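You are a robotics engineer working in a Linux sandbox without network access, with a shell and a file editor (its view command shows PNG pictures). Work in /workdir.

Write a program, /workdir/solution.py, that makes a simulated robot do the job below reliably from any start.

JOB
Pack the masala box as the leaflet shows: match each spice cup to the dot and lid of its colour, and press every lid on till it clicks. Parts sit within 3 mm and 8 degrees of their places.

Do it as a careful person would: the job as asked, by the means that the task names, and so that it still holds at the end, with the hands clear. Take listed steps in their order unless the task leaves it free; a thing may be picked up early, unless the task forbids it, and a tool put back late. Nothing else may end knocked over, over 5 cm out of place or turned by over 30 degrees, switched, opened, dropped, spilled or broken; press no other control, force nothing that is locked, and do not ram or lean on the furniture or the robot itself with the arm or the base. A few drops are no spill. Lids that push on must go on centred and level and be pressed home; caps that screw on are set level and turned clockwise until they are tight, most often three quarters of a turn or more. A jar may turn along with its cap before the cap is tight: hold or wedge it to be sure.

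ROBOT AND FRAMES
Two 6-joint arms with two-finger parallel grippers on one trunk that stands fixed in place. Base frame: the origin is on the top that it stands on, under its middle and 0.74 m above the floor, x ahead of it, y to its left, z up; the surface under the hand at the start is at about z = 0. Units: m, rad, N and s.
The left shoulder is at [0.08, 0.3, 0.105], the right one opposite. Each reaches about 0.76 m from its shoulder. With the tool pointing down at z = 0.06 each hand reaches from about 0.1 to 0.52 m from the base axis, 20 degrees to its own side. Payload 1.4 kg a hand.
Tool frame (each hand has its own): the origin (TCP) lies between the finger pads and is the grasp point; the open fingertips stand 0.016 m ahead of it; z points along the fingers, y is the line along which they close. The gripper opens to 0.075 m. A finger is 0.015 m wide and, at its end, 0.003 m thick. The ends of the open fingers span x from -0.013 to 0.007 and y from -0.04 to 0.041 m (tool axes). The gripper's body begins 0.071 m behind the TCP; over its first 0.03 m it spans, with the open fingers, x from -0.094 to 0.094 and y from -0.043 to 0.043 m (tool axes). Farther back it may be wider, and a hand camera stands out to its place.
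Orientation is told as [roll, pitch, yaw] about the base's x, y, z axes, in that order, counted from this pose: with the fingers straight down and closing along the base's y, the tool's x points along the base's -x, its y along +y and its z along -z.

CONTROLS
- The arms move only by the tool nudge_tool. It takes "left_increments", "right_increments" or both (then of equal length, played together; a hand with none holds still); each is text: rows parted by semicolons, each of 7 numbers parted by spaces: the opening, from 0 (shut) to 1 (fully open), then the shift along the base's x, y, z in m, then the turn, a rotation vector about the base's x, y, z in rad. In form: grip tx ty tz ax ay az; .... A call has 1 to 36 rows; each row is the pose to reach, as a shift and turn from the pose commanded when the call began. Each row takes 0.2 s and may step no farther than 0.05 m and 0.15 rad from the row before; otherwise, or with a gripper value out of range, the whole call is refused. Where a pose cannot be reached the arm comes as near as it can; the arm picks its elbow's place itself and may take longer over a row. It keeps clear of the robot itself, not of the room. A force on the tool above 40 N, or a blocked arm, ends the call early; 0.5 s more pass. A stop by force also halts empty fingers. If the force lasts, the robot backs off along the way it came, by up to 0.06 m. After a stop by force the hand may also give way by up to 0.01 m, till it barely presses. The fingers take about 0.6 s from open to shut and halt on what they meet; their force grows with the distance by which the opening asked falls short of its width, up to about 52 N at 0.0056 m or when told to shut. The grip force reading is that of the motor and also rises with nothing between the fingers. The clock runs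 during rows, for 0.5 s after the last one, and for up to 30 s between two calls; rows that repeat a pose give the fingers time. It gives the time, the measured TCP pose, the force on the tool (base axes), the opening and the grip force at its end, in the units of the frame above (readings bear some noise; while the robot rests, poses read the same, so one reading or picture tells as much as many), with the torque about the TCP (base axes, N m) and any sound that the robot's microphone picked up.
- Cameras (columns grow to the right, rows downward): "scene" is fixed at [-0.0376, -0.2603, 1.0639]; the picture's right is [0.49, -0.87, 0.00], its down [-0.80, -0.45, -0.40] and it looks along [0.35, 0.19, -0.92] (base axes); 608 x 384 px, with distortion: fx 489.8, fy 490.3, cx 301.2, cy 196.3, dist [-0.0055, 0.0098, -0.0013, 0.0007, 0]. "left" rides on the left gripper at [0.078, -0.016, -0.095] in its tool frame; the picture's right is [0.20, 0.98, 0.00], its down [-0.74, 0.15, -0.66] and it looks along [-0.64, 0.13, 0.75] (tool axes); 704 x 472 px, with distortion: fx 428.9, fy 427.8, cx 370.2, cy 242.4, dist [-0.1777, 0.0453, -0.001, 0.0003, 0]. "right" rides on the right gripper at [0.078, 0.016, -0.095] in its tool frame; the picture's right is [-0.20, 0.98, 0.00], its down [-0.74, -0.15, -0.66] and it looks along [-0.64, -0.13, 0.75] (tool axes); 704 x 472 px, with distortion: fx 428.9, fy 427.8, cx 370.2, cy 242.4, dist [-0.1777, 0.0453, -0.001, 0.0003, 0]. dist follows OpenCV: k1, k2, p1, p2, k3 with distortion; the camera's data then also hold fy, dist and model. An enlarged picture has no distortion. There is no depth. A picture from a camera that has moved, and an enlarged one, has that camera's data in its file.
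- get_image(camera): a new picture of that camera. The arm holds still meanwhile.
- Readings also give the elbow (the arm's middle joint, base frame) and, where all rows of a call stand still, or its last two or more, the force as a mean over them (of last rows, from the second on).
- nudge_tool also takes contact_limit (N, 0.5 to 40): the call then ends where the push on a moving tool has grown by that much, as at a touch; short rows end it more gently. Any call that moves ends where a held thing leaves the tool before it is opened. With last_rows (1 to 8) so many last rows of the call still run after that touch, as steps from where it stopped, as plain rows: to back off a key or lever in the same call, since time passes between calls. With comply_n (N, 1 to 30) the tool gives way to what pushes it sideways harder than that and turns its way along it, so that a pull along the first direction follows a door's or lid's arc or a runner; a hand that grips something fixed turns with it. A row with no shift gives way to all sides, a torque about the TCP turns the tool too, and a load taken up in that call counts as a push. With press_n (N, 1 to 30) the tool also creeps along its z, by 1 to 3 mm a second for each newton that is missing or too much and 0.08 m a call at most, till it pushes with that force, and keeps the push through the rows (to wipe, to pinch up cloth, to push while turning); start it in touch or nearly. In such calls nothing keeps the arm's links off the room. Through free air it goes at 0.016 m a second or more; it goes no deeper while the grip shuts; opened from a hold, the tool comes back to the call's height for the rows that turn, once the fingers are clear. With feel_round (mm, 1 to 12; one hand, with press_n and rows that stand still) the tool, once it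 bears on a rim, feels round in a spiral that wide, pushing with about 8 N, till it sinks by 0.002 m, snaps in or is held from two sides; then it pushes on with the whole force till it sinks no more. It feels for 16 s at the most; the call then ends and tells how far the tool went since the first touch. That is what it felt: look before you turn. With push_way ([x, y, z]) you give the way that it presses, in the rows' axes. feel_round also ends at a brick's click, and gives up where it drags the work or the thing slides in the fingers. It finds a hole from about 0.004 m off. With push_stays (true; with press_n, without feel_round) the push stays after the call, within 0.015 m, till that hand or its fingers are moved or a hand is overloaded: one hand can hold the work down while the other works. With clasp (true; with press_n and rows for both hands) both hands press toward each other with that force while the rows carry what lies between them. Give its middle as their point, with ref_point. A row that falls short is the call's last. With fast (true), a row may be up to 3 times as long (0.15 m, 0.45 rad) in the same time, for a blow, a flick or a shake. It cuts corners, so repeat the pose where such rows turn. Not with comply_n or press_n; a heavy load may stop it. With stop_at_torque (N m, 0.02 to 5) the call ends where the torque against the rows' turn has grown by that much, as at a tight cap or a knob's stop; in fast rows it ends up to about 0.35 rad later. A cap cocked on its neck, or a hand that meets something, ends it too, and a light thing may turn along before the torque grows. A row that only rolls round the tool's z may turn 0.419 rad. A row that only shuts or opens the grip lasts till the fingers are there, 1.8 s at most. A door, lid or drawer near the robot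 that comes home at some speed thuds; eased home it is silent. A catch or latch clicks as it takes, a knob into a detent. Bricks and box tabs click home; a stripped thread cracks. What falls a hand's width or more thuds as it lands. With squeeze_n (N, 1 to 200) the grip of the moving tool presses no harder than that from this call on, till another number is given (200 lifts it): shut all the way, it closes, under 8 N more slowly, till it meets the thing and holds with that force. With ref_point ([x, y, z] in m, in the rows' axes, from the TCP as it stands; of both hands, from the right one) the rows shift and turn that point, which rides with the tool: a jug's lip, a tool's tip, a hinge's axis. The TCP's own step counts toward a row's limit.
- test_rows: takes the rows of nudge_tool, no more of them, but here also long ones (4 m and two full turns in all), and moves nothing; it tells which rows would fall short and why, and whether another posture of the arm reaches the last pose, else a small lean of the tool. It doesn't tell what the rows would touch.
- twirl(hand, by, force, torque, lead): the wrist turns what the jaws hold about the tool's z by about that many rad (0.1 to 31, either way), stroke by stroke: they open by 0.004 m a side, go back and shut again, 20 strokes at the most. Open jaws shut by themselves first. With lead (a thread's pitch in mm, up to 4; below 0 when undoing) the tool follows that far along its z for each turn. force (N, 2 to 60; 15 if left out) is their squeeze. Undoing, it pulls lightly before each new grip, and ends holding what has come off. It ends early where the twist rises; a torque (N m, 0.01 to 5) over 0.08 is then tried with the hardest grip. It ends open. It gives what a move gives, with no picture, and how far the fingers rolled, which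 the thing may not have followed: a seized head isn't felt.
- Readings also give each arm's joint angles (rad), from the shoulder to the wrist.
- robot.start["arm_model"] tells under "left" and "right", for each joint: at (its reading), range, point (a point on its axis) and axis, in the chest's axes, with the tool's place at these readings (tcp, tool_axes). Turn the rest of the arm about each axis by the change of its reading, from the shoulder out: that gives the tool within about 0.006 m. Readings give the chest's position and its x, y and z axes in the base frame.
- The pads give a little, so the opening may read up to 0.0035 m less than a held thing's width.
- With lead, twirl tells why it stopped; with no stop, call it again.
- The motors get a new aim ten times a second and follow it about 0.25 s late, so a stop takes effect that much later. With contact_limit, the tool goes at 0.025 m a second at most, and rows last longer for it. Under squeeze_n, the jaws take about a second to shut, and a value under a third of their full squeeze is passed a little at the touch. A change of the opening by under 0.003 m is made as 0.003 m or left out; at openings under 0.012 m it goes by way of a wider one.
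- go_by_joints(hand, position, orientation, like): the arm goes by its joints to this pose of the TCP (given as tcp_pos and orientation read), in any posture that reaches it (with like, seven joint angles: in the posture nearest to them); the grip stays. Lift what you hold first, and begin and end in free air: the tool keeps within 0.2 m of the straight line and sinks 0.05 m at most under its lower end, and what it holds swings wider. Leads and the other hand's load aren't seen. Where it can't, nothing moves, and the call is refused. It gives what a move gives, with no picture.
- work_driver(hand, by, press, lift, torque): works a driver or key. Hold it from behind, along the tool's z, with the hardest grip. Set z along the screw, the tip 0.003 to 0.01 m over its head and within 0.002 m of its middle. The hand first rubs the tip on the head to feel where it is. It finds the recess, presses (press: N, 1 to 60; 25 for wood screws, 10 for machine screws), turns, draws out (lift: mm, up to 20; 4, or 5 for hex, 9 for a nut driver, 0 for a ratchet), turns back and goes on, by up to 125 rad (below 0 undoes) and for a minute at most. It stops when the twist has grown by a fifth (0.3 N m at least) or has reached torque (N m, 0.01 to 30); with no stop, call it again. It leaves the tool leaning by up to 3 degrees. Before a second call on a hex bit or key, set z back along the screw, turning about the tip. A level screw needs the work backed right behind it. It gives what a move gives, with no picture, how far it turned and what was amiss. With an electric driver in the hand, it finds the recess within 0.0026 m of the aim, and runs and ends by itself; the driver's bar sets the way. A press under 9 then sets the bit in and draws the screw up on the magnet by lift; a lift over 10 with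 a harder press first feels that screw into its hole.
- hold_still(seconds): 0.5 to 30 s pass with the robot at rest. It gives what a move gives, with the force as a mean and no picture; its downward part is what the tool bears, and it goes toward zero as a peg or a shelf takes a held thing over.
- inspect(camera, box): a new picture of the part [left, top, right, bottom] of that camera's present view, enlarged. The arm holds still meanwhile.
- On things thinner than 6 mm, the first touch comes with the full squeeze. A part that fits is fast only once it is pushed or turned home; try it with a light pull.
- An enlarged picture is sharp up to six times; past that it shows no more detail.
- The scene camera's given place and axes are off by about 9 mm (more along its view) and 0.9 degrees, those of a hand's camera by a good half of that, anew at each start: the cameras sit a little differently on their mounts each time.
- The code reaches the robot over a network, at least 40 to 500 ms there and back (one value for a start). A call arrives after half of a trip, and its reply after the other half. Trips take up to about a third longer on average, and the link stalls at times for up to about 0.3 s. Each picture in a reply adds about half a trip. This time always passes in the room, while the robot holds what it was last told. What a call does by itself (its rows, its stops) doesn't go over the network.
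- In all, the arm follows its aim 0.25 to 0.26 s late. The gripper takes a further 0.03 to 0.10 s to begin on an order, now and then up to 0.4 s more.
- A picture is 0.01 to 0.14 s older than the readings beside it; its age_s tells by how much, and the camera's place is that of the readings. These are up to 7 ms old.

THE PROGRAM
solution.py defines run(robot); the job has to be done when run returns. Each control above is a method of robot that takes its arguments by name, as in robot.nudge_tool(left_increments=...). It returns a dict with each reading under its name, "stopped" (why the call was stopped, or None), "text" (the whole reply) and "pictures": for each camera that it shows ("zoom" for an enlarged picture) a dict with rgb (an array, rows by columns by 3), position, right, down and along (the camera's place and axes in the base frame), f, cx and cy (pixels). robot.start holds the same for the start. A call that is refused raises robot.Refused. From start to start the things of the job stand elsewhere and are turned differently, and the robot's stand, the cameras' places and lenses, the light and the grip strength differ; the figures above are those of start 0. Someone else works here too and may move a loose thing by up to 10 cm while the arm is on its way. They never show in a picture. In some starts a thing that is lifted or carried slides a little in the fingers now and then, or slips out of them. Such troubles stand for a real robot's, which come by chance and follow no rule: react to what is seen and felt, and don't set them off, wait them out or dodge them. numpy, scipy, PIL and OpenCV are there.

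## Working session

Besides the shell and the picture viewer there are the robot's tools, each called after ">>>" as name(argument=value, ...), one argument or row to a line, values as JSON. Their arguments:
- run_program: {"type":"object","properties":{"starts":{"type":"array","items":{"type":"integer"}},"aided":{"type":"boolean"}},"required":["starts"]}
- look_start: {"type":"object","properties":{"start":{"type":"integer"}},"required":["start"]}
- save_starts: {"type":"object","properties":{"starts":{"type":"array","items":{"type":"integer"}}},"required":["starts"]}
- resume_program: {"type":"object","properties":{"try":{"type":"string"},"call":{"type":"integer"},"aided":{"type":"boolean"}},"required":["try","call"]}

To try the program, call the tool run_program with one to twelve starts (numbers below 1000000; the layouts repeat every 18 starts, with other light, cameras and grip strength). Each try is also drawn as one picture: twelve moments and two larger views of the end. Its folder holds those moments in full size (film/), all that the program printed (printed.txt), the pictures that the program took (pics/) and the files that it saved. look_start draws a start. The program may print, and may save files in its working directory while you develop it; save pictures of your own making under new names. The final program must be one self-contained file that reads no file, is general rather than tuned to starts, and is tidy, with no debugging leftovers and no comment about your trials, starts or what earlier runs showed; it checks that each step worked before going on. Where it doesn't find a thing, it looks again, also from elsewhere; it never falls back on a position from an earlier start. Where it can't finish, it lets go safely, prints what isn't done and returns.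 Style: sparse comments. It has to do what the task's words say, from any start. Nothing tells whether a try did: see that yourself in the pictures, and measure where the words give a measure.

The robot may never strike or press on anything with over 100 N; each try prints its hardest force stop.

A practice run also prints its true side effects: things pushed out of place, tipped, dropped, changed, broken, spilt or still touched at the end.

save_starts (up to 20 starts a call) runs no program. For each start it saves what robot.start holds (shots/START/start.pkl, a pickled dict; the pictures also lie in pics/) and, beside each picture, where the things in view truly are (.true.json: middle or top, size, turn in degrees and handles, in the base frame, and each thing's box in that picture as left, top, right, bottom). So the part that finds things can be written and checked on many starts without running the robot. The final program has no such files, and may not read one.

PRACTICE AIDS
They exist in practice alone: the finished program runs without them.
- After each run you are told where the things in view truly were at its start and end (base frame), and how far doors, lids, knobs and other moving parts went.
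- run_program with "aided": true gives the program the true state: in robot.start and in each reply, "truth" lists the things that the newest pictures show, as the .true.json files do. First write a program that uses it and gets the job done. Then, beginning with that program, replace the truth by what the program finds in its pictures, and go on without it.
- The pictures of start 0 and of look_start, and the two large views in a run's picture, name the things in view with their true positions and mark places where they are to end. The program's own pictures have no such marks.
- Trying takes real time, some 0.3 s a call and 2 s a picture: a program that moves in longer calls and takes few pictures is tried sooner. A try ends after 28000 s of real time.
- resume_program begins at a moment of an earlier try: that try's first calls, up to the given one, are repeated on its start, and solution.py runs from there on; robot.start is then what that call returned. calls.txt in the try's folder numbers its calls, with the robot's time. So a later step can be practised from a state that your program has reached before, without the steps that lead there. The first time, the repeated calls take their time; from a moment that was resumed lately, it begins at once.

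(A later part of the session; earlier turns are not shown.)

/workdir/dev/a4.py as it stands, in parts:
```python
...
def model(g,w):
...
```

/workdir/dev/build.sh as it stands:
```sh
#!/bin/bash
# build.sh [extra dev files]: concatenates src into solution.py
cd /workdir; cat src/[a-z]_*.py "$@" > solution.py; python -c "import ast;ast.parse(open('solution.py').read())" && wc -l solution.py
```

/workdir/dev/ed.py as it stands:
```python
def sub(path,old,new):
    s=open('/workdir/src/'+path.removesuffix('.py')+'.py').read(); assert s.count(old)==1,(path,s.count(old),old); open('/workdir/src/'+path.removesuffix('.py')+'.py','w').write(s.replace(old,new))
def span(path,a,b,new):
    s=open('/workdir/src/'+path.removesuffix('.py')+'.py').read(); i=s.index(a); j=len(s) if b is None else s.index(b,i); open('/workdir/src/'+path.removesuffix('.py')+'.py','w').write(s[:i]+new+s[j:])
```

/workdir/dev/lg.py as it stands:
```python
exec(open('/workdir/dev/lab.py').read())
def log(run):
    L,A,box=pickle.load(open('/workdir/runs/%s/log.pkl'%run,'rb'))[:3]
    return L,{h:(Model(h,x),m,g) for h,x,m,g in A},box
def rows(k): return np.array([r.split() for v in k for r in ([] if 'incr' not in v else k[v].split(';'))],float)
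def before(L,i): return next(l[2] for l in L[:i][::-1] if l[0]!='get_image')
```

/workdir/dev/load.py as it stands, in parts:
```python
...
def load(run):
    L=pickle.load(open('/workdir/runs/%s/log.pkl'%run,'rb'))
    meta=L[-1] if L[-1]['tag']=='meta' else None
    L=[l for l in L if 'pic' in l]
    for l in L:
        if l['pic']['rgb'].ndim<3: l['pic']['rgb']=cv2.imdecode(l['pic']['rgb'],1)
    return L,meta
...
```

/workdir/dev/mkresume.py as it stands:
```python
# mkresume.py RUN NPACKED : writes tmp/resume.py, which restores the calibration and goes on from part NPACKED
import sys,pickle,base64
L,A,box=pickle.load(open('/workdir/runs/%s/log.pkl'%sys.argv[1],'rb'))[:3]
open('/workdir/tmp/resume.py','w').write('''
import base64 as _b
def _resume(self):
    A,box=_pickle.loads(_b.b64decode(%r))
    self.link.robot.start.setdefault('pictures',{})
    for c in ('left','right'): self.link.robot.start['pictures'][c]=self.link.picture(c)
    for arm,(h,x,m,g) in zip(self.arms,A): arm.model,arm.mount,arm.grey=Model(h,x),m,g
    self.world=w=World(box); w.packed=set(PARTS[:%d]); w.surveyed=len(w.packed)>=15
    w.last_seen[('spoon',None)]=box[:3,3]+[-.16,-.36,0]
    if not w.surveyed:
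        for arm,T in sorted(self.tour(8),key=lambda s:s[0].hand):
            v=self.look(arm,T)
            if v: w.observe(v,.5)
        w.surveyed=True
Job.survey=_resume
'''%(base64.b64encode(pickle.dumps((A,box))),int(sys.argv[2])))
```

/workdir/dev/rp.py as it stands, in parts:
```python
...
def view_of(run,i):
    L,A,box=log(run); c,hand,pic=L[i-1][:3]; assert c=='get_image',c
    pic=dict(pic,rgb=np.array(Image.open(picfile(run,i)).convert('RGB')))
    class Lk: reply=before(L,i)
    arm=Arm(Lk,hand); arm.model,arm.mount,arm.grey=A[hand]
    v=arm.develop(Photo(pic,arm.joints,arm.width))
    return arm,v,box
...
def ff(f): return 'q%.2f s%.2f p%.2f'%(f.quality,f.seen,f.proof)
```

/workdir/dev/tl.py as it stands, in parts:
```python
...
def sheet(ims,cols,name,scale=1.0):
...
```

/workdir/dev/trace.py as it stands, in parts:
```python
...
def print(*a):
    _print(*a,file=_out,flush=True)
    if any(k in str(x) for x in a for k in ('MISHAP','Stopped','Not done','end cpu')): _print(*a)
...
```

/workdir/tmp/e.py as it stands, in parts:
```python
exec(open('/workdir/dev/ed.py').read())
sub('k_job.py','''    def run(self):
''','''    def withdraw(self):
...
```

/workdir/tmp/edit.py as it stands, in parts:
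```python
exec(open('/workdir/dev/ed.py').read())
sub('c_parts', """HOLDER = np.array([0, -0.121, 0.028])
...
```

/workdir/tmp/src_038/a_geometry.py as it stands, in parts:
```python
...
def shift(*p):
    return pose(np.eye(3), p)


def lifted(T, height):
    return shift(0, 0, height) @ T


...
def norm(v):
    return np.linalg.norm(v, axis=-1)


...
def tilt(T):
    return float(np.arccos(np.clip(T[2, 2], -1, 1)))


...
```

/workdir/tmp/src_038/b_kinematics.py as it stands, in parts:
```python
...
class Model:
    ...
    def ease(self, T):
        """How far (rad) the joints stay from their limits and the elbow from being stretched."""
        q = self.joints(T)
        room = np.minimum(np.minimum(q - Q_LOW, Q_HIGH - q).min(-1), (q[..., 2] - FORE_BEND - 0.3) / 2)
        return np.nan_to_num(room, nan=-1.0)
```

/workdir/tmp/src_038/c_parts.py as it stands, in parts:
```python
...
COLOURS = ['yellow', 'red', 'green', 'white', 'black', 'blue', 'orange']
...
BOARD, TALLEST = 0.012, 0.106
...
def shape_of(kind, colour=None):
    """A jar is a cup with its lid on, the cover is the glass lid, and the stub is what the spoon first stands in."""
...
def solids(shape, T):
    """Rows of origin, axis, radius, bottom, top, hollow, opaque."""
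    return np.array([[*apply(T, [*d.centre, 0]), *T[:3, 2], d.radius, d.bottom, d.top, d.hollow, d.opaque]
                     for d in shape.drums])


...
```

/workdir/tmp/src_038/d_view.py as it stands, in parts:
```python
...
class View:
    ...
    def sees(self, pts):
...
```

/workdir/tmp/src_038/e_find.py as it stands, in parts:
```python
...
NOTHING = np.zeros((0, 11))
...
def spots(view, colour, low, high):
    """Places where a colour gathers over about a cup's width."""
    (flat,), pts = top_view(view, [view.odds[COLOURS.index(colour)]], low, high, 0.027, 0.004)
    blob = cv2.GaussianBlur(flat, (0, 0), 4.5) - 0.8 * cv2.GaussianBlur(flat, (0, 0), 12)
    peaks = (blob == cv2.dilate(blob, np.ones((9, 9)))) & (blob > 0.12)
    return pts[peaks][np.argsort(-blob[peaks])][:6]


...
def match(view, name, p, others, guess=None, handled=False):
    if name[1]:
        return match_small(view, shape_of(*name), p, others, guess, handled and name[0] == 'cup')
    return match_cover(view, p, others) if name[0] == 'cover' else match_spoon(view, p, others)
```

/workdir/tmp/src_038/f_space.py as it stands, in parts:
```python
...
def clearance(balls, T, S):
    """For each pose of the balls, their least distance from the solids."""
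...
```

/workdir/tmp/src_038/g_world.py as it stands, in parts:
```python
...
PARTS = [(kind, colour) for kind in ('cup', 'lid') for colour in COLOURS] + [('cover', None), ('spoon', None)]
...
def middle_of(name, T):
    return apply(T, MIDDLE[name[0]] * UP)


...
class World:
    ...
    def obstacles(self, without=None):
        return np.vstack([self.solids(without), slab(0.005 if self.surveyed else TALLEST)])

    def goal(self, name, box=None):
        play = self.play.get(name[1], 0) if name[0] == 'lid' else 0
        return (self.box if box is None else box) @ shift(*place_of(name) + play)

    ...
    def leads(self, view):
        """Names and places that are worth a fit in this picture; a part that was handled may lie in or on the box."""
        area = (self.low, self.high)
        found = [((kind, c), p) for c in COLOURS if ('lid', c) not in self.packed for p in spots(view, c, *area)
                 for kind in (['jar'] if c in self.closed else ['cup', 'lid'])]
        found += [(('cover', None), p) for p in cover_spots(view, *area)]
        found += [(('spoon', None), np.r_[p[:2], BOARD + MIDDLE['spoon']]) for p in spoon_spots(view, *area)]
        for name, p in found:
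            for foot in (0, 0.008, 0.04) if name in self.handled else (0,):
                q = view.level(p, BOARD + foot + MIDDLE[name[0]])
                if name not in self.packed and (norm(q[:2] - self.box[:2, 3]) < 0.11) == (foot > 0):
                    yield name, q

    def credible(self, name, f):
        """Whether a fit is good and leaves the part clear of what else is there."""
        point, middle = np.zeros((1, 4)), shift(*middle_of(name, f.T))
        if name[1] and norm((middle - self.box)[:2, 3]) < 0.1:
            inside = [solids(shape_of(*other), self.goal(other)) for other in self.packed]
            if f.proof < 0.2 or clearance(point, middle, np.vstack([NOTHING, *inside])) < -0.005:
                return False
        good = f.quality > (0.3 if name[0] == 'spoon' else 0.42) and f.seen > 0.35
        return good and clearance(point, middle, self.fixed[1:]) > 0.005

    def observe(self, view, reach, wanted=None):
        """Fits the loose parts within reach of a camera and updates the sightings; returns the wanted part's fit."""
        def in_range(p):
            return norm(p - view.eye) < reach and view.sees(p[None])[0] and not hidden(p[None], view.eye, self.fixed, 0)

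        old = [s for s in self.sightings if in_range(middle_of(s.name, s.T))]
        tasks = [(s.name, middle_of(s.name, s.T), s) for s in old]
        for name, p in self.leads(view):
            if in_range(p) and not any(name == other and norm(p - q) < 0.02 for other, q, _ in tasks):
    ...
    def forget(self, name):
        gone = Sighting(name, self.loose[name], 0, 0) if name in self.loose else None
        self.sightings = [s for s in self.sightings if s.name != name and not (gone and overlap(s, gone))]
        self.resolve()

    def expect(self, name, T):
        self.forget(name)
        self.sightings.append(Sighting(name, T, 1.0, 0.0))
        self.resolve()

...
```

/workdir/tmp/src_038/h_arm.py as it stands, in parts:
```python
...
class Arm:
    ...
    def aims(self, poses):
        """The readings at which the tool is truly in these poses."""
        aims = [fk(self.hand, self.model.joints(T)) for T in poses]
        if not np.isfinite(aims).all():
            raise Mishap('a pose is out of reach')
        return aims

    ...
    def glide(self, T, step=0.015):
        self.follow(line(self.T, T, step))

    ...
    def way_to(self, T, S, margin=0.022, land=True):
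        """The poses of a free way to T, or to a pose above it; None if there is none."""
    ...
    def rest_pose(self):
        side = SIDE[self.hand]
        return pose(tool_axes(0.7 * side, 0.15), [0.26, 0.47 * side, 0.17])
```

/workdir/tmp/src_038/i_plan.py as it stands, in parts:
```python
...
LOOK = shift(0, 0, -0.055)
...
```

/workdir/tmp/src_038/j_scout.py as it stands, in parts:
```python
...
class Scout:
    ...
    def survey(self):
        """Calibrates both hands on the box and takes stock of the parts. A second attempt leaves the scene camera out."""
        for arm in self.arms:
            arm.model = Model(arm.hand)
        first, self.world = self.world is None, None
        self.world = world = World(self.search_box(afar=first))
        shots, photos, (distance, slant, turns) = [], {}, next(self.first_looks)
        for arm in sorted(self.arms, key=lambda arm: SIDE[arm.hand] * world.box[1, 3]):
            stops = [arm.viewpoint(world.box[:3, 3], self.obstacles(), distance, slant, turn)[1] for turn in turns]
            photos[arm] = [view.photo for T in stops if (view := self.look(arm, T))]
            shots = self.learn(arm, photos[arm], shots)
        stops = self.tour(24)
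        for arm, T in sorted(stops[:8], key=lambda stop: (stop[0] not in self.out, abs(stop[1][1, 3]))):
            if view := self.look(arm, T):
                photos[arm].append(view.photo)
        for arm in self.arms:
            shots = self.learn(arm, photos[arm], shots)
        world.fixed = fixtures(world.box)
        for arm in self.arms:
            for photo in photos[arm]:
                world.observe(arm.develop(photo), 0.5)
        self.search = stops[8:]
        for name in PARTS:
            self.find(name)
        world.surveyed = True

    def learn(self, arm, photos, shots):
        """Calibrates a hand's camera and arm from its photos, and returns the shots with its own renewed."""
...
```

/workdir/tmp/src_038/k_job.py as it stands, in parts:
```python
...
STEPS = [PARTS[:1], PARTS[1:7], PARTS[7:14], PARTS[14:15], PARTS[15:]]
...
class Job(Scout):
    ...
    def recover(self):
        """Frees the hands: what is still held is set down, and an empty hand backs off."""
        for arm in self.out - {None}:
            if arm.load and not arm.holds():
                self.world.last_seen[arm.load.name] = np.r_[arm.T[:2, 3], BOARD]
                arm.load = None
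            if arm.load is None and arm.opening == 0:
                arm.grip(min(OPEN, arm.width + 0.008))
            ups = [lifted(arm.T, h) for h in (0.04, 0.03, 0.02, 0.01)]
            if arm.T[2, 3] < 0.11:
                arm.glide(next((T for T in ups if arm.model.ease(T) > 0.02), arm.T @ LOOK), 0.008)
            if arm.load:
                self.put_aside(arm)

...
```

View /workdir/tmp/sheet.png

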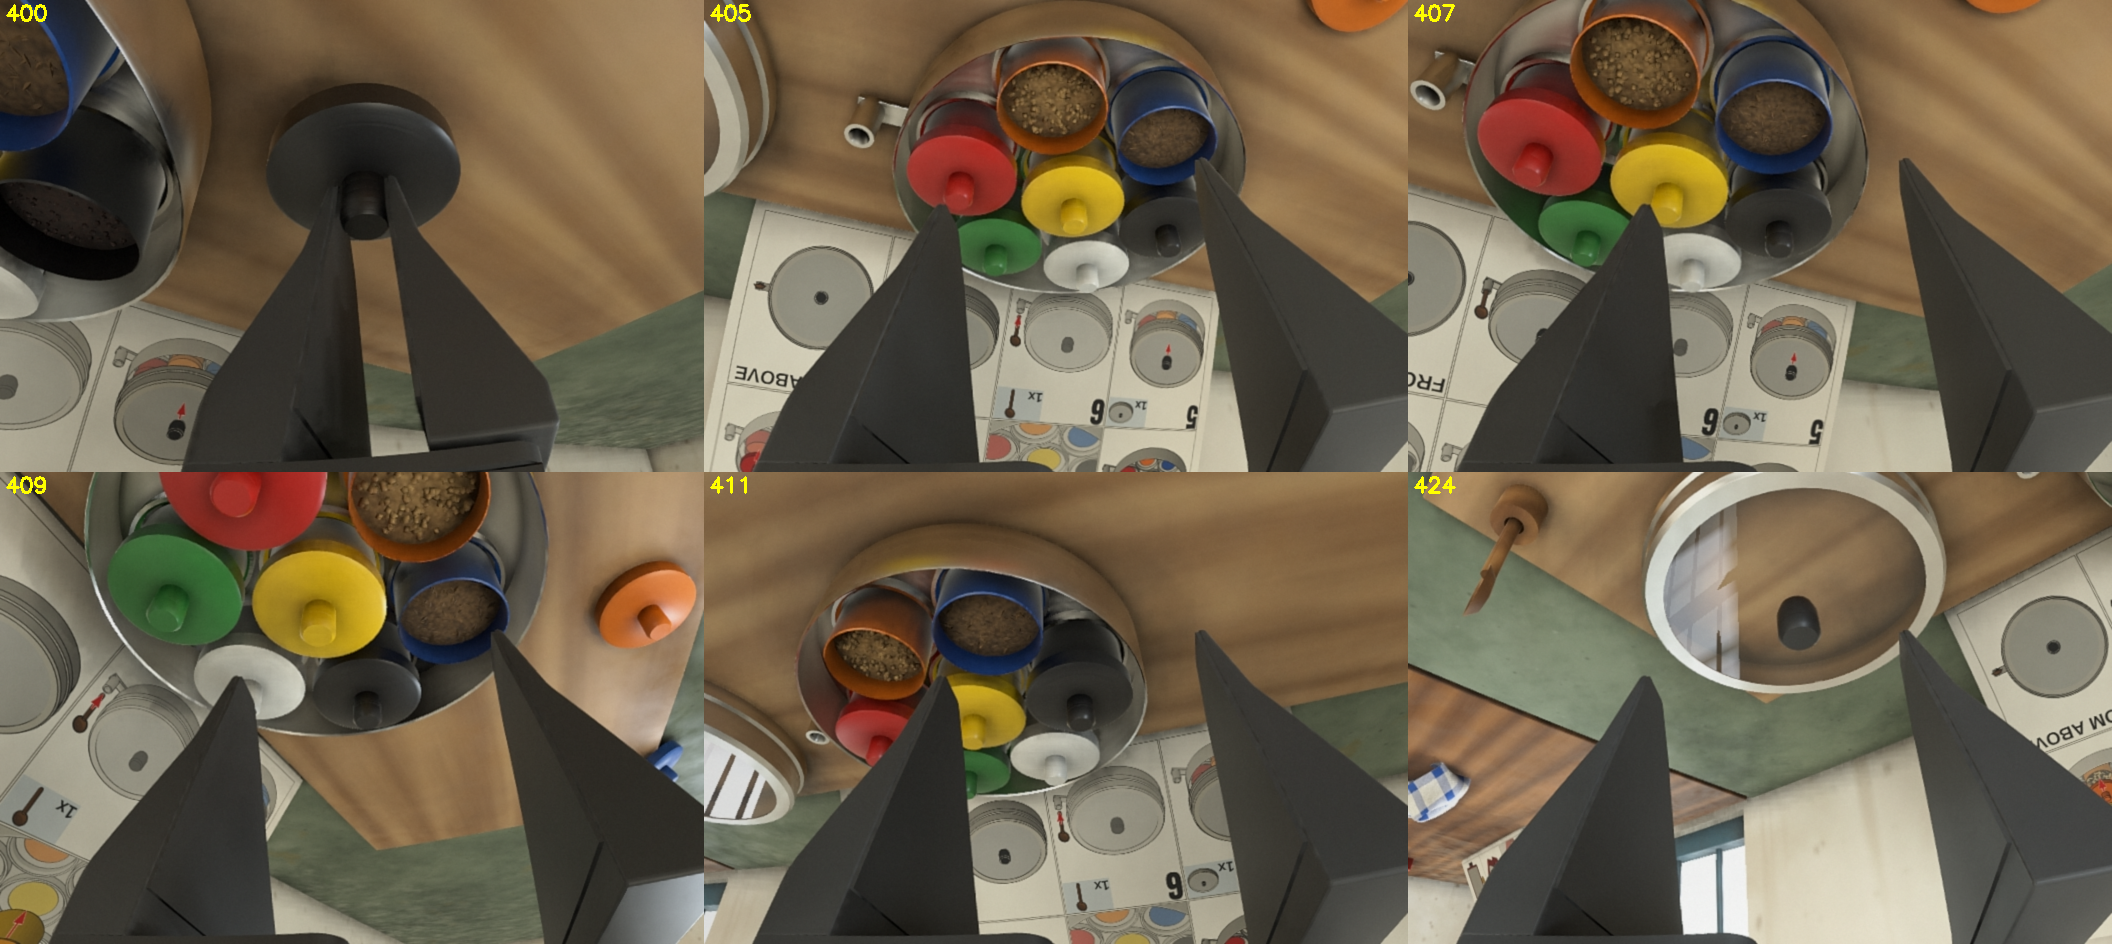

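```bash
cd /workdir && cat > tmp/r450.py <<'EOF'
exec(open('/workdir/dev/rp.py').read())
run='040_start450'
ST=pickle.load(open('/workdir/runs/%s/log.pkl'%run,'rb'))[3]
st=[s for s in ST if s[1]==405][-1]
for i in (405,407,409,411,413):
    w=World(st[2]); w.packed=set(st[3]); w.surveyed=True
    for k,T in st[4].items(): w.expect(k,T)
    name=('lid','black'); w.handled.add(name)
    arm,v,_=view_of(run,i); S=w.solids()
    print(i,'goal',w.goal(name)[:3,3]*1e3,'spots',[(p*1e3).round() for p in spots(v,'black',w.low,w.high)])
    for n,p in w.leads(v):
        if n==name and norm(p[:2]-w.goal(name)[:2,3])<.06:
            f=match(v,n,p,S[norm(S[:,:2]-p[:2])>.035],None,True); print('   ',(p*1e3).round(),ff(f),(f.T[:3,3]*1e3).round(),round(np.degrees(tilt(f.T))),w.credible(n,f))
    p=middle_of(name,w.goal(name)); f=match(v,name,p,S[norm(S[:,:2]-p[:2])>.035],None,True); print('  at goal',ff(f),(f.T[:3,3]*1e3).round(),round(np.degrees(tilt(f.T))),w.credible(name,f))
    f=w.observe(v,.5,name); print('  observe',f and (ff(f),(f.T[:3,3]*1e3).round()))
EOF
python tmp/r450.py
```

```text
405 goal [423.33  -7.79  45.  ] spots [array([453.,   7.,  27.])]
    [456.   9.  25.] q0.23 s0.33 p-0.01 [449.  -0.  20.] 22 False
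    [424. -15.  57.] q0.46 s0.73 p0.22 [420. -12.  52.] 2 True
  at goal q0.46 s0.76 p0.28 [426.  -8.  46.] 1 True
  observe ('q0.46 s0.73 p0.22', array([420., -12.,  52.]))
407 goal [423.33  -7.79  45.  ] spots [array([449.,   7.,  27.])]
    [452.   9.  25.] q0.19 s0.70 p-0.17 [449.  -2.  20.] 20 False
    [419. -10.  57.] q0.31 s0.95 p-0.02 [416. -17.  54.] 4 False
  at goal q0.40 s0.95 p0.21 [425.  -9.  45.] 1 False
  observe None
409 goal [423.33  -7.79  45.  ] spots [array([437.,  23.,  27.])]
    [438.  26.  25.] q0.18 s0.35 p-0.10 [444.  18.  20.] 2 False
    [426. -10.  57.] q0.42 s0.92 p0.27 [425. -11.  48.] 1 True
  at goal q0.44 s0.93 p0.30 [426.  -8.  46.] 2 True
  observe ('q0.42 s0.92 p0.27', array([425., -11.,  48.]))
411 goal [423.33  -7.79  45.  ] spots [array([449.,  -9.,  27.]), array([ 385., -165.,   27.])]
    [452.  -9.  25.] q0.30 s0.88 p-0.09 [451.  -7.  21.] 8 False
    [416.  -2.  57.] q0.36 s1.00 p0.12 [417.  -7.  52.] 4 False
  at goal q0.40 s1.00 p0.25 [424.  -7.  46.] 1 False
  observe None
413 goal [423.33  -7.79  45.  ] spots [array([449.,   3.,  27.])]
    [452.   4.  25.] q0.31 s0.87 p-0.03 [443.   1.  22.] 8 False
    [417. -10.  57.] q0.37 s0.94 p0.10 [416. -15.  55.] 3 False
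  at goal q0.44 s0.98 p0.30 [424. -10.  47.] 1 True
  observe None
```

```bash
cd /workdir && cat > dev/ev16.py <<'EOF'
# a lid fitted at its place: open cups against closed ones
exec(open('/workdir/dev/rp.py').read())
import sys
rows_=[]
for d in sorted(glob.glob('/workdir/runs/%s_start*'%sys.argv[1])):
    run=os.path.basename(d); L,A,box=log(run); ST=pickle.load(open(d+'/log.pkl','rb'))[3]
    seen=set()
    for _,i,B,packed,loose,others in ST:
        if L[i-1][0]!='get_image' or len(others) or not 7<=len(packed)<14 or len(packed) in seen or len(packed)%2: continue
        seen.add(len(packed)); arm,v,_=view_of(run,i)
        just=next(p for p in PARTS if p not in packed)
        for c in COLOURS:
            name=('lid',c)
            if name==just or c not in('black','white','green','orange'): continue
            w=World(B); w.packed=set(packed)-{name}|{just}; S=w.solids(); p=middle_of(name,w.goal(name))
            if not v.sees(p[None])[0]: continue
            f=match(v,name,p,S[norm(S[:,:2]-p[:2])>.035],None,True)
            rows_.append((c,name in packed,f.quality,f.seen,f.proof,w.credible(name,f)))
pickle.dump(rows_,open('/workdir/tmp/ev16_%s.pkl'%sys.argv[1],'wb'))
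EOF
(python dev/ev16.py 039 & python dev/ev16.py 038; wait); python - <<'EOF'
import pickle,numpy as np
R=pickle.load(open('/workdir/tmp/ev16_039.pkl','rb'))+pickle.load(open('/workdir/tmp/ev16_038.pkl','rb'))
np.set_printoptions(precision=2,suppress=True)
for c in ('black','white','green','orange'):
  for on in (0,1):
    a=np.array([r[2:] for r in R if r[0]==c and r[1]==on and r[3]>.35],float)
    if len(a): print(c,on,len(a),'q',np.percentile(a[:,0],[0,10,50,90,100]),'p',np.percentile(a[:,2],[0,10,50,90,100]),'cred %.2f'%a[:,3].mean(),'new %.2f'%((a[:,0]>.35)&(a[:,2]>.2)).mean())
EOF
```

```text
black 0 37 q [0.29 0.34 0.39 0.47 0.56] p [-0.07  0.    0.07  0.14  0.2 ] cred 0.03 new 0.03
black 1 22 q [0.24 0.37 0.43 0.49 0.49] p [-0.08  0.16  0.27  0.37  0.38] cred 0.59 new 0.73
white 0 16 q [0.2  0.26 0.38 0.5  0.53] p [-0.18 -0.06  0.04  0.17  0.2 ] cred 0.06 new 0.06
white 1 15 q [0.46 0.55 0.6  0.65 0.7 ] p [0.21 0.27 0.4  0.54 0.59] cred 1.00 new 1.00
green 0 24 q [0.34 0.37 0.42 0.48 0.56] p [0.01 0.06 0.12 0.16 0.2 ] cred 0.00 new 0.00
green 1 47 q [0.42 0.49 0.59 0.64 0.7 ] p [0.2  0.29 0.47 0.59 0.64] cred 0.98 new 1.00
orange 0 31 q [0.29 0.35 0.39 0.47 0.58] p [-0.02  0.03  0.11  0.17  0.22] cred 0.03 new 0.03
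```

```bash
cd /workdir && python - <<'EOF'
exec(open('dev/ed.py').read())
span('g_world.py','    def credible(','    def observe(','''    def credible(self, name, f):
        """Whether a fit is good and leaves the part clear of what else is there. In the box, edges are many and faint."""
        point, middle = np.zeros((1, 4)), shift(*middle_of(name, f.T))
        if name[1] and norm((middle - self.box)[:2, 3]) < 0.1:
            inside = np.vstack([NOTHING, *(solids(shape_of(*other), self.goal(other)) for other in self.packed)])
            return f.quality > 0.35 and f.seen > 0.35 and f.proof > 0.2 and clearance(point, middle, inside) > -0.005
        good = f.quality > (0.3 if name[0] == 'spoon' else 0.42) and f.seen > 0.35
        return good and clearance(point, middle, self.fixed[1:]) > 0.005

''')
sub('g_world.py','''        area = (self.low, self.high)
        found = [(''','''        for name in PARTS:
            if name[0] == 'lid' and name in self.handled - self.packed and name[1] not in self.closed:
                yield name, middle_of(name, self.goal(name))
        area = (self.low, self.high)
        found = [(''')
sub('k_job.py','''            ups = [lifted(arm.T, h) for h in (0.04, 0.03, 0.02, 0.01)]
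            if arm.T[2, 3] < 0.11:
                arm.glide(next((T for T in ups if arm.model.ease(T) > 0.02), arm.T @ LOOK), 0.008)
''','''            backs = [lifted(arm.T, h) for h in (0.04, 0.03, 0.02, 0.01)] + [arm.T @ LOOK]
            backs = [T for T in backs if arm.model.ease(T) > 0]
            if backs and arm.T[2, 3] < 0.11:
                arm.glide(backs[0], 0.008)
''')
EOF
python tmp/r450.py | grep -E "observe|goal \[" | cut -c1-100; python - <<'EOF'
exec(open('/workdir/dev/rp.py').read())
run='040_start450'
ST=pickle.load(open('/workdir/runs/%s/log.pkl'%run,'rb'))[3]
st=[s for s in ST if s[1]==405][-1]
w=World(st[2]); w.packed=set(st[3]); w.surveyed=True; w.loose=st[4]
arm,v,_=view_of(run,426)
p=arm.way_to(arm.rest_pose(),w.obstacles()); print(len(p),np.isfinite(arm.aims(p)).all(),min(arm.model.ease(T) for T in p),min(T[2,3] for T in p))
EOF
grep -n -E " 61[0-9]\.[0-9] s" runs/040_start450/calls.txt
```

```text
405 goal [423.33  -7.79  45.  ] spots [array([453.,   7.,  27.])]
  observe ('q0.46 s0.76 p0.28', array([426.,  -8.,  46.]))
407 goal [423.33  -7.79  45.  ] spots [array([449.,   7.,  27.])]
  observe ('q0.40 s0.95 p0.21', array([425.,  -9.,  45.]))
409 goal [423.33  -7.79  45.  ] spots [array([437.,  23.,  27.])]
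  observe ('q0.44 s0.93 p0.30', array([426.,  -8.,  46.]))
411 goal [423.33  -7.79  45.  ] spots [array([449.,  -9.,  27.]), array([ 385., -165.,   27.])]
  observe ('q0.40 s1.00 p0.25', array([424.,  -7.,  46.]))
413 goal [423.33  -7.79  45.  ] spots [array([449.,   3.,  27.])]
  observe ('q0.44 s0.98 p0.30', array([424., -10.,  47.]))
8 True 0.03478822432798889 0.10777815933646652
415:415 610.5 s nudge_tool
416:416 611.8 s nudge_tool
417:417 611.9 s get_image
418:418 614.2 s nudge_tool
419:419 615.5 s nudge_tool
420:420 616.7 s nudge_tool
421:421 618.2 s nudge_tool
422:422 618.4 s get_image
```

```bash
cd /workdir && python dev/mkresume.py 040_start450 11 && cat >> tmp/resume.py <<'EOF'
_r0=_resume
def _resume2(self):
    _r0(self)
    w=self.world; n=('lid','black')
    w.handled.add(n); w.forget(n)
    w.last_seen[n]=np.array([0.425,-0.006,BOARD])
Job.survey=_resume2
del STEPS[3:]
EOF
dev/build.sh dev/trace.py tmp/resume.py
```

```text
1889 solution.py
```

>>> resume_program(
  try="040_start450",
  call=420,
)

```text
start 450: the program ran to its end; ended at 760 s after 96 calls; force stops 0; side effects: none; picture: runs/041_start450/film.png
truly, at the start (base frame, m): turmeric cup middle [0.495, 0.119, 0.03], turned -111.0 degrees; chilli cup middle [0.354, 0.342, 0.026], turned 5.0 degrees; fennel cup middle [0.303, 0.238, 0.03], turned 50.0 degrees; salt cup middle [0.402, 0.075, 0.03], turned 14.0 degrees; mustard cup middle [0.534, 0.294, 0.03], turned -78.0 degrees; cumin cup middle [0.486, 0.22, 0.03], turned 98.0 degrees; coriander cup middle [0.205, 0.335, 0.025], turned 128.0 degrees; spice spoon middle [0.271, -0.43, 0.059], turned -90.0 degrees; spice cup lid middle [0.265, -0.07, 0.025], turned -90.0 degrees; spice cup lid middle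 [0.223, 0.141, 0.025], turned -78.0 degrees; spice cup lid middle [0.26, -0.21, 0.025], turned -131.0 degrees; spice cup lid middle [0.214, -0.405, 0.024], turned -172.0 degrees; spice cup lid middle [0.32, 0.093, 0.025], turned -172.0 degrees; spice cup lid middle [0.214, 0.237, 0.024], turned 101.0 degrees; spice cup lid middle [0.265, 0.018, 0.025], turned -90.0 degrees; masala box lid middle [0.428, -0.35, 0.042], turned -90.0 degrees
truly, at the end (base frame, m): turmeric cup middle [0.43, -0.069, 0.034], turned -133.0 degrees; chilli cup middle [0.431, -0.132, 0.034], turned -114.0 degrees; fennel cup middle [0.485, -0.1, 0.034], turned -62.0 degrees; salt cup middle [0.486, -0.037, 0.034], turned -4.0 degrees; mustard cup middle [0.431, -0.006, 0.034], turned -144.0 degrees; cumin cup middle [0.375, -0.038, 0.034], turned 117.0 degrees; coriander cup middle [0.376, -0.1, 0.034], turned -57.0 degrees; spice spoon middle [0.271, -0.43, 0.059], turned -90.0 degrees; spice cup lid middle [0.43, -0.069, 0.058], turned -108.0 degrees; spice cup lid middle [0.431, -0.132, 0.058], turned -119.0 degrees; spice cup lid middle [0.485, -0.1, 0.058], turned -130.0 degrees; spice cup lid middle [0.486, -0.037, 0.058], turned -165.0 degrees; spice cup lid middle [0.431, -0.006, 0.058], turned 166.0 degrees; spice cup lid middle [0.375, -0.038, 0.058], turned 161.0 degrees; spice cup lid middle [0.376, -0.1, 0.058], turned -114.0 degrees; masala box lid middle [0.428, -0.35, 0.042], turned -90.0 degrees
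 759.8 end cpu 15 pics 26 calls 93 packed 14
```

```bash
cd /workdir && head -22 runs/041_start450/trace.txt | cut -c1-170; cat > tmp/sp.py <<'EOF'
import glob,cv2,numpy as np,json,os
ims=[]
for d in sorted(glob.glob('/workdir/runs/021_*')):
    fs=sorted(glob.glob(d+'/pics/*.png'))
    f=[x for x in fs if 'zoom' not in x][-2]
    im=cv2.resize(cv2.imread(f),(528,354),interpolation=cv2.INTER_AREA); cv2.putText(im,os.path.basename(d),(4,16),0,.55,(0,255,255),2); ims.append(im)
    print(d,[l.strip() for l in open(d+'/trace.txt') if 'truth' in l][-1:] if os.path.exists(d+'/trace.txt') else None)
while len(ims)%3: ims.append(0*ims[0])
cv2.imwrite('/workdir/tmp/sheet.png',np.vstack([np.hstack(ims[i:i+3]) for i in range(0,len(ims),3)]))
EOF
python tmp/sp.py | cut -c1-260
```

```text
 659.0 #22 observe ('lid', 'black') ('q0.45 s0.99 p0.30', [424.9, -7.0, 44.2], 0)
 659.0 PLAN ('lid', 'black') [424.9  -7.   44.2] t0 3.5 right [20.  0. 39.] None
 661.1 #24 observe ('lid', 'black') ('q0.46 s1.00 p0.31', [425.3, -9.5, 44.8], 0)
 664.4 #26   settled [-0.4  0.6  0.5] [ 3.7 -1.5  2.9]
 666.1 #27 {'squeeze_n': 40} None [] [3.7 1.8 5.6] w 13.9 31.6
 667.3 #29 load lid q0.56 s0.78 p0.34 pt [ 0.6 -0.  -0.1] lean [20.7 -0.2] w 13.9
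 669.0 #31 load lid q0.58 s0.78 p0.36 pt [ 0.6 -0.  -0.1] lean [20.7 -0.2] w 13.9
 669.0 box q0.52 s0.35 p1.52 6 [-0.8 -4.1 -2.8 -0.3  1.9 -0.4]
 670.9 #33 load lid q0.55 s0.78 p0.34 pt [ 0.6 -0.  -0.1] lean [20.7 -0.2] w 13.9
 670.9 box q0.72 s0.21 p0.18 4 [ 1.9 -0.9  3.5 -1.   0.5 -0. ]
 673.9 #36   settled [ 0.3  0.4 -0.2] [ 1.7 -5.4  2.8]
 676.1 #37 {'press_n': 5, 'push_way': [0, 0, -1]} None [] [0.2 0.6 3.7] w 13.9 31.9
 679.2 #38 {'press_n': 28, 'push_way': [0, 0, -1]} None ['heard: snap'] [-5.1 -4.5 25.9] w 13.9 32.5
 684.0 box q0.73 s0.13 p0.14 4 [ 0.6 -0.3 -1.7  0.7  0.2 -0.3]
 684.0 #43 SITS ('lid', 'black') q0.42 s1.00 p0.21 [ 0.6  0.3 -0.8] tilt [ 0.2  0.1 -0. ]
 684.0 PLAN ('lid', 'blue') [214.1 236.   11.8] t24 3.1 left [-8.  0.  7.] None
 691.3 #46 observe ('lid', 'blue') ('q0.75 s0.84 p0.75', [213.8, 236.2, 11.4], 24)
 696.2 #50   settled [ 0.1  0.4 -0.1] [ 2.4  2.4 -0.5]
 698.0 #51 {'squeeze_n': 40} None [] [0.2 0.2 0. ] w 13.9 31.6
 699.3 #53 load lid q0.71 s0.75 p0.58 pt [ 2.2  0.1 -0.6] lean [-5.7 -0. ] w 13.9
 703.8 #55 load lid q0.64 s0.76 p0.49 pt [ 2.2  0.2 -0.8] lean [-5.5  0.2] w 13.9
 703.8 box q0.66 s0.31 p0.19 5 [ 2.3 -1.4 -3.7  0.4 -2.1 -1.2]
/workdir/runs/021_start0 ["truth [('spice spoon', [0.31, -0.509, 0.004], -142.0, 89, [-0.001, 0.009])]"]
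/workdir/runs/021_start10 ["truth [('spice spoon', [0.288, -0.486, 0.016], -61.0, 89, [0.011, 0.021])]"]
/workdir/runs/021_start2 ["truth [('spice spoon', [0.233, -0.352, 0.016], -98.0, 89, [0.011, 0.021])]"]
/workdir/runs/021_start21 ["truth [('spice spoon', [0.272, -0.38, 0.059], -90.0, 2, [0.012, 0.106])]"]
/workdir/runs/021_start26 ["truth [('spice spoon', [0.319, -0.079, 0.016], 130.0, 90, [0.012, 0.021])]"]
/workdir/runs/021_start37 ["truth [('spice spoon', [0.368, -0.554, 0.059], -90.0, 2, [0.012, 0.106])]"]
/workdir/runs/021_start5 ["truth [('spice spoon', [0.331, -0.475, 0.016], -126.0, 89, [0.011, 0.021])]"]
/workdir/runs/021_start8 ["truth [('spice spoon', [0.271, -0.131, 0.059], -90.0, 2, [0.012, 0.107])]"]
```

View /workdir/tmp/sheet.png

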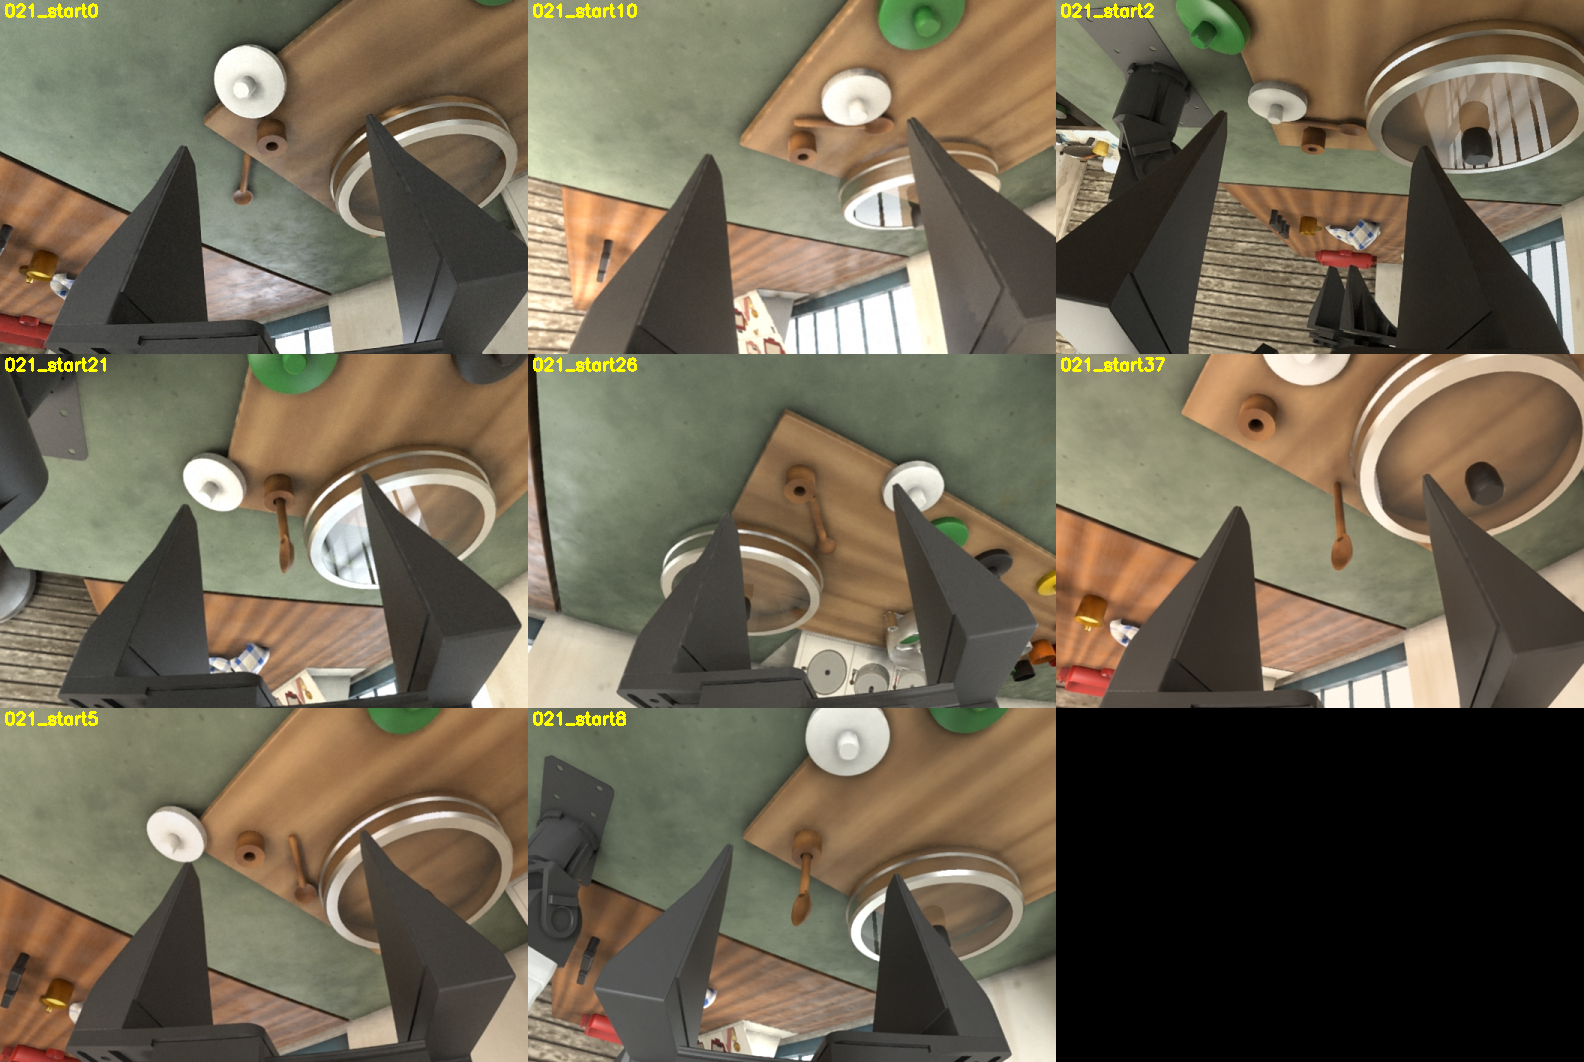

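```bash
cd /workdir && cat dev/build.sh && dev/build.sh dev/trace.py && wc -l solution.py src/*
```

```text
#!/bin/bash
# build.sh [extra dev files]: concatenates src into solution.py
cd /workdir; cat src/[a-z]_*.py "$@" > solution.py; python -c "import ast;ast.parse(open('solution.py').read())" && wc -l solution.py
1866 solution.py
  1866 solution.py
    85 src/a_geometry.py
    94 src/b_kinematics.py
   108 src/c_parts.py
   139 src/d_view.py
   277 src/e_find.py
   120 src/f_space.py
   171 src/g_world.py
   194 src/h_arm.py
    97 src/i_plan.py
   208 src/j_scout.py
   304 src/k_job.py
  3663 total
```

```bash
cd /workdir && rm -rf tmp/src_042 && cp -r src tmp/src_042
```

```text
(no output)
```

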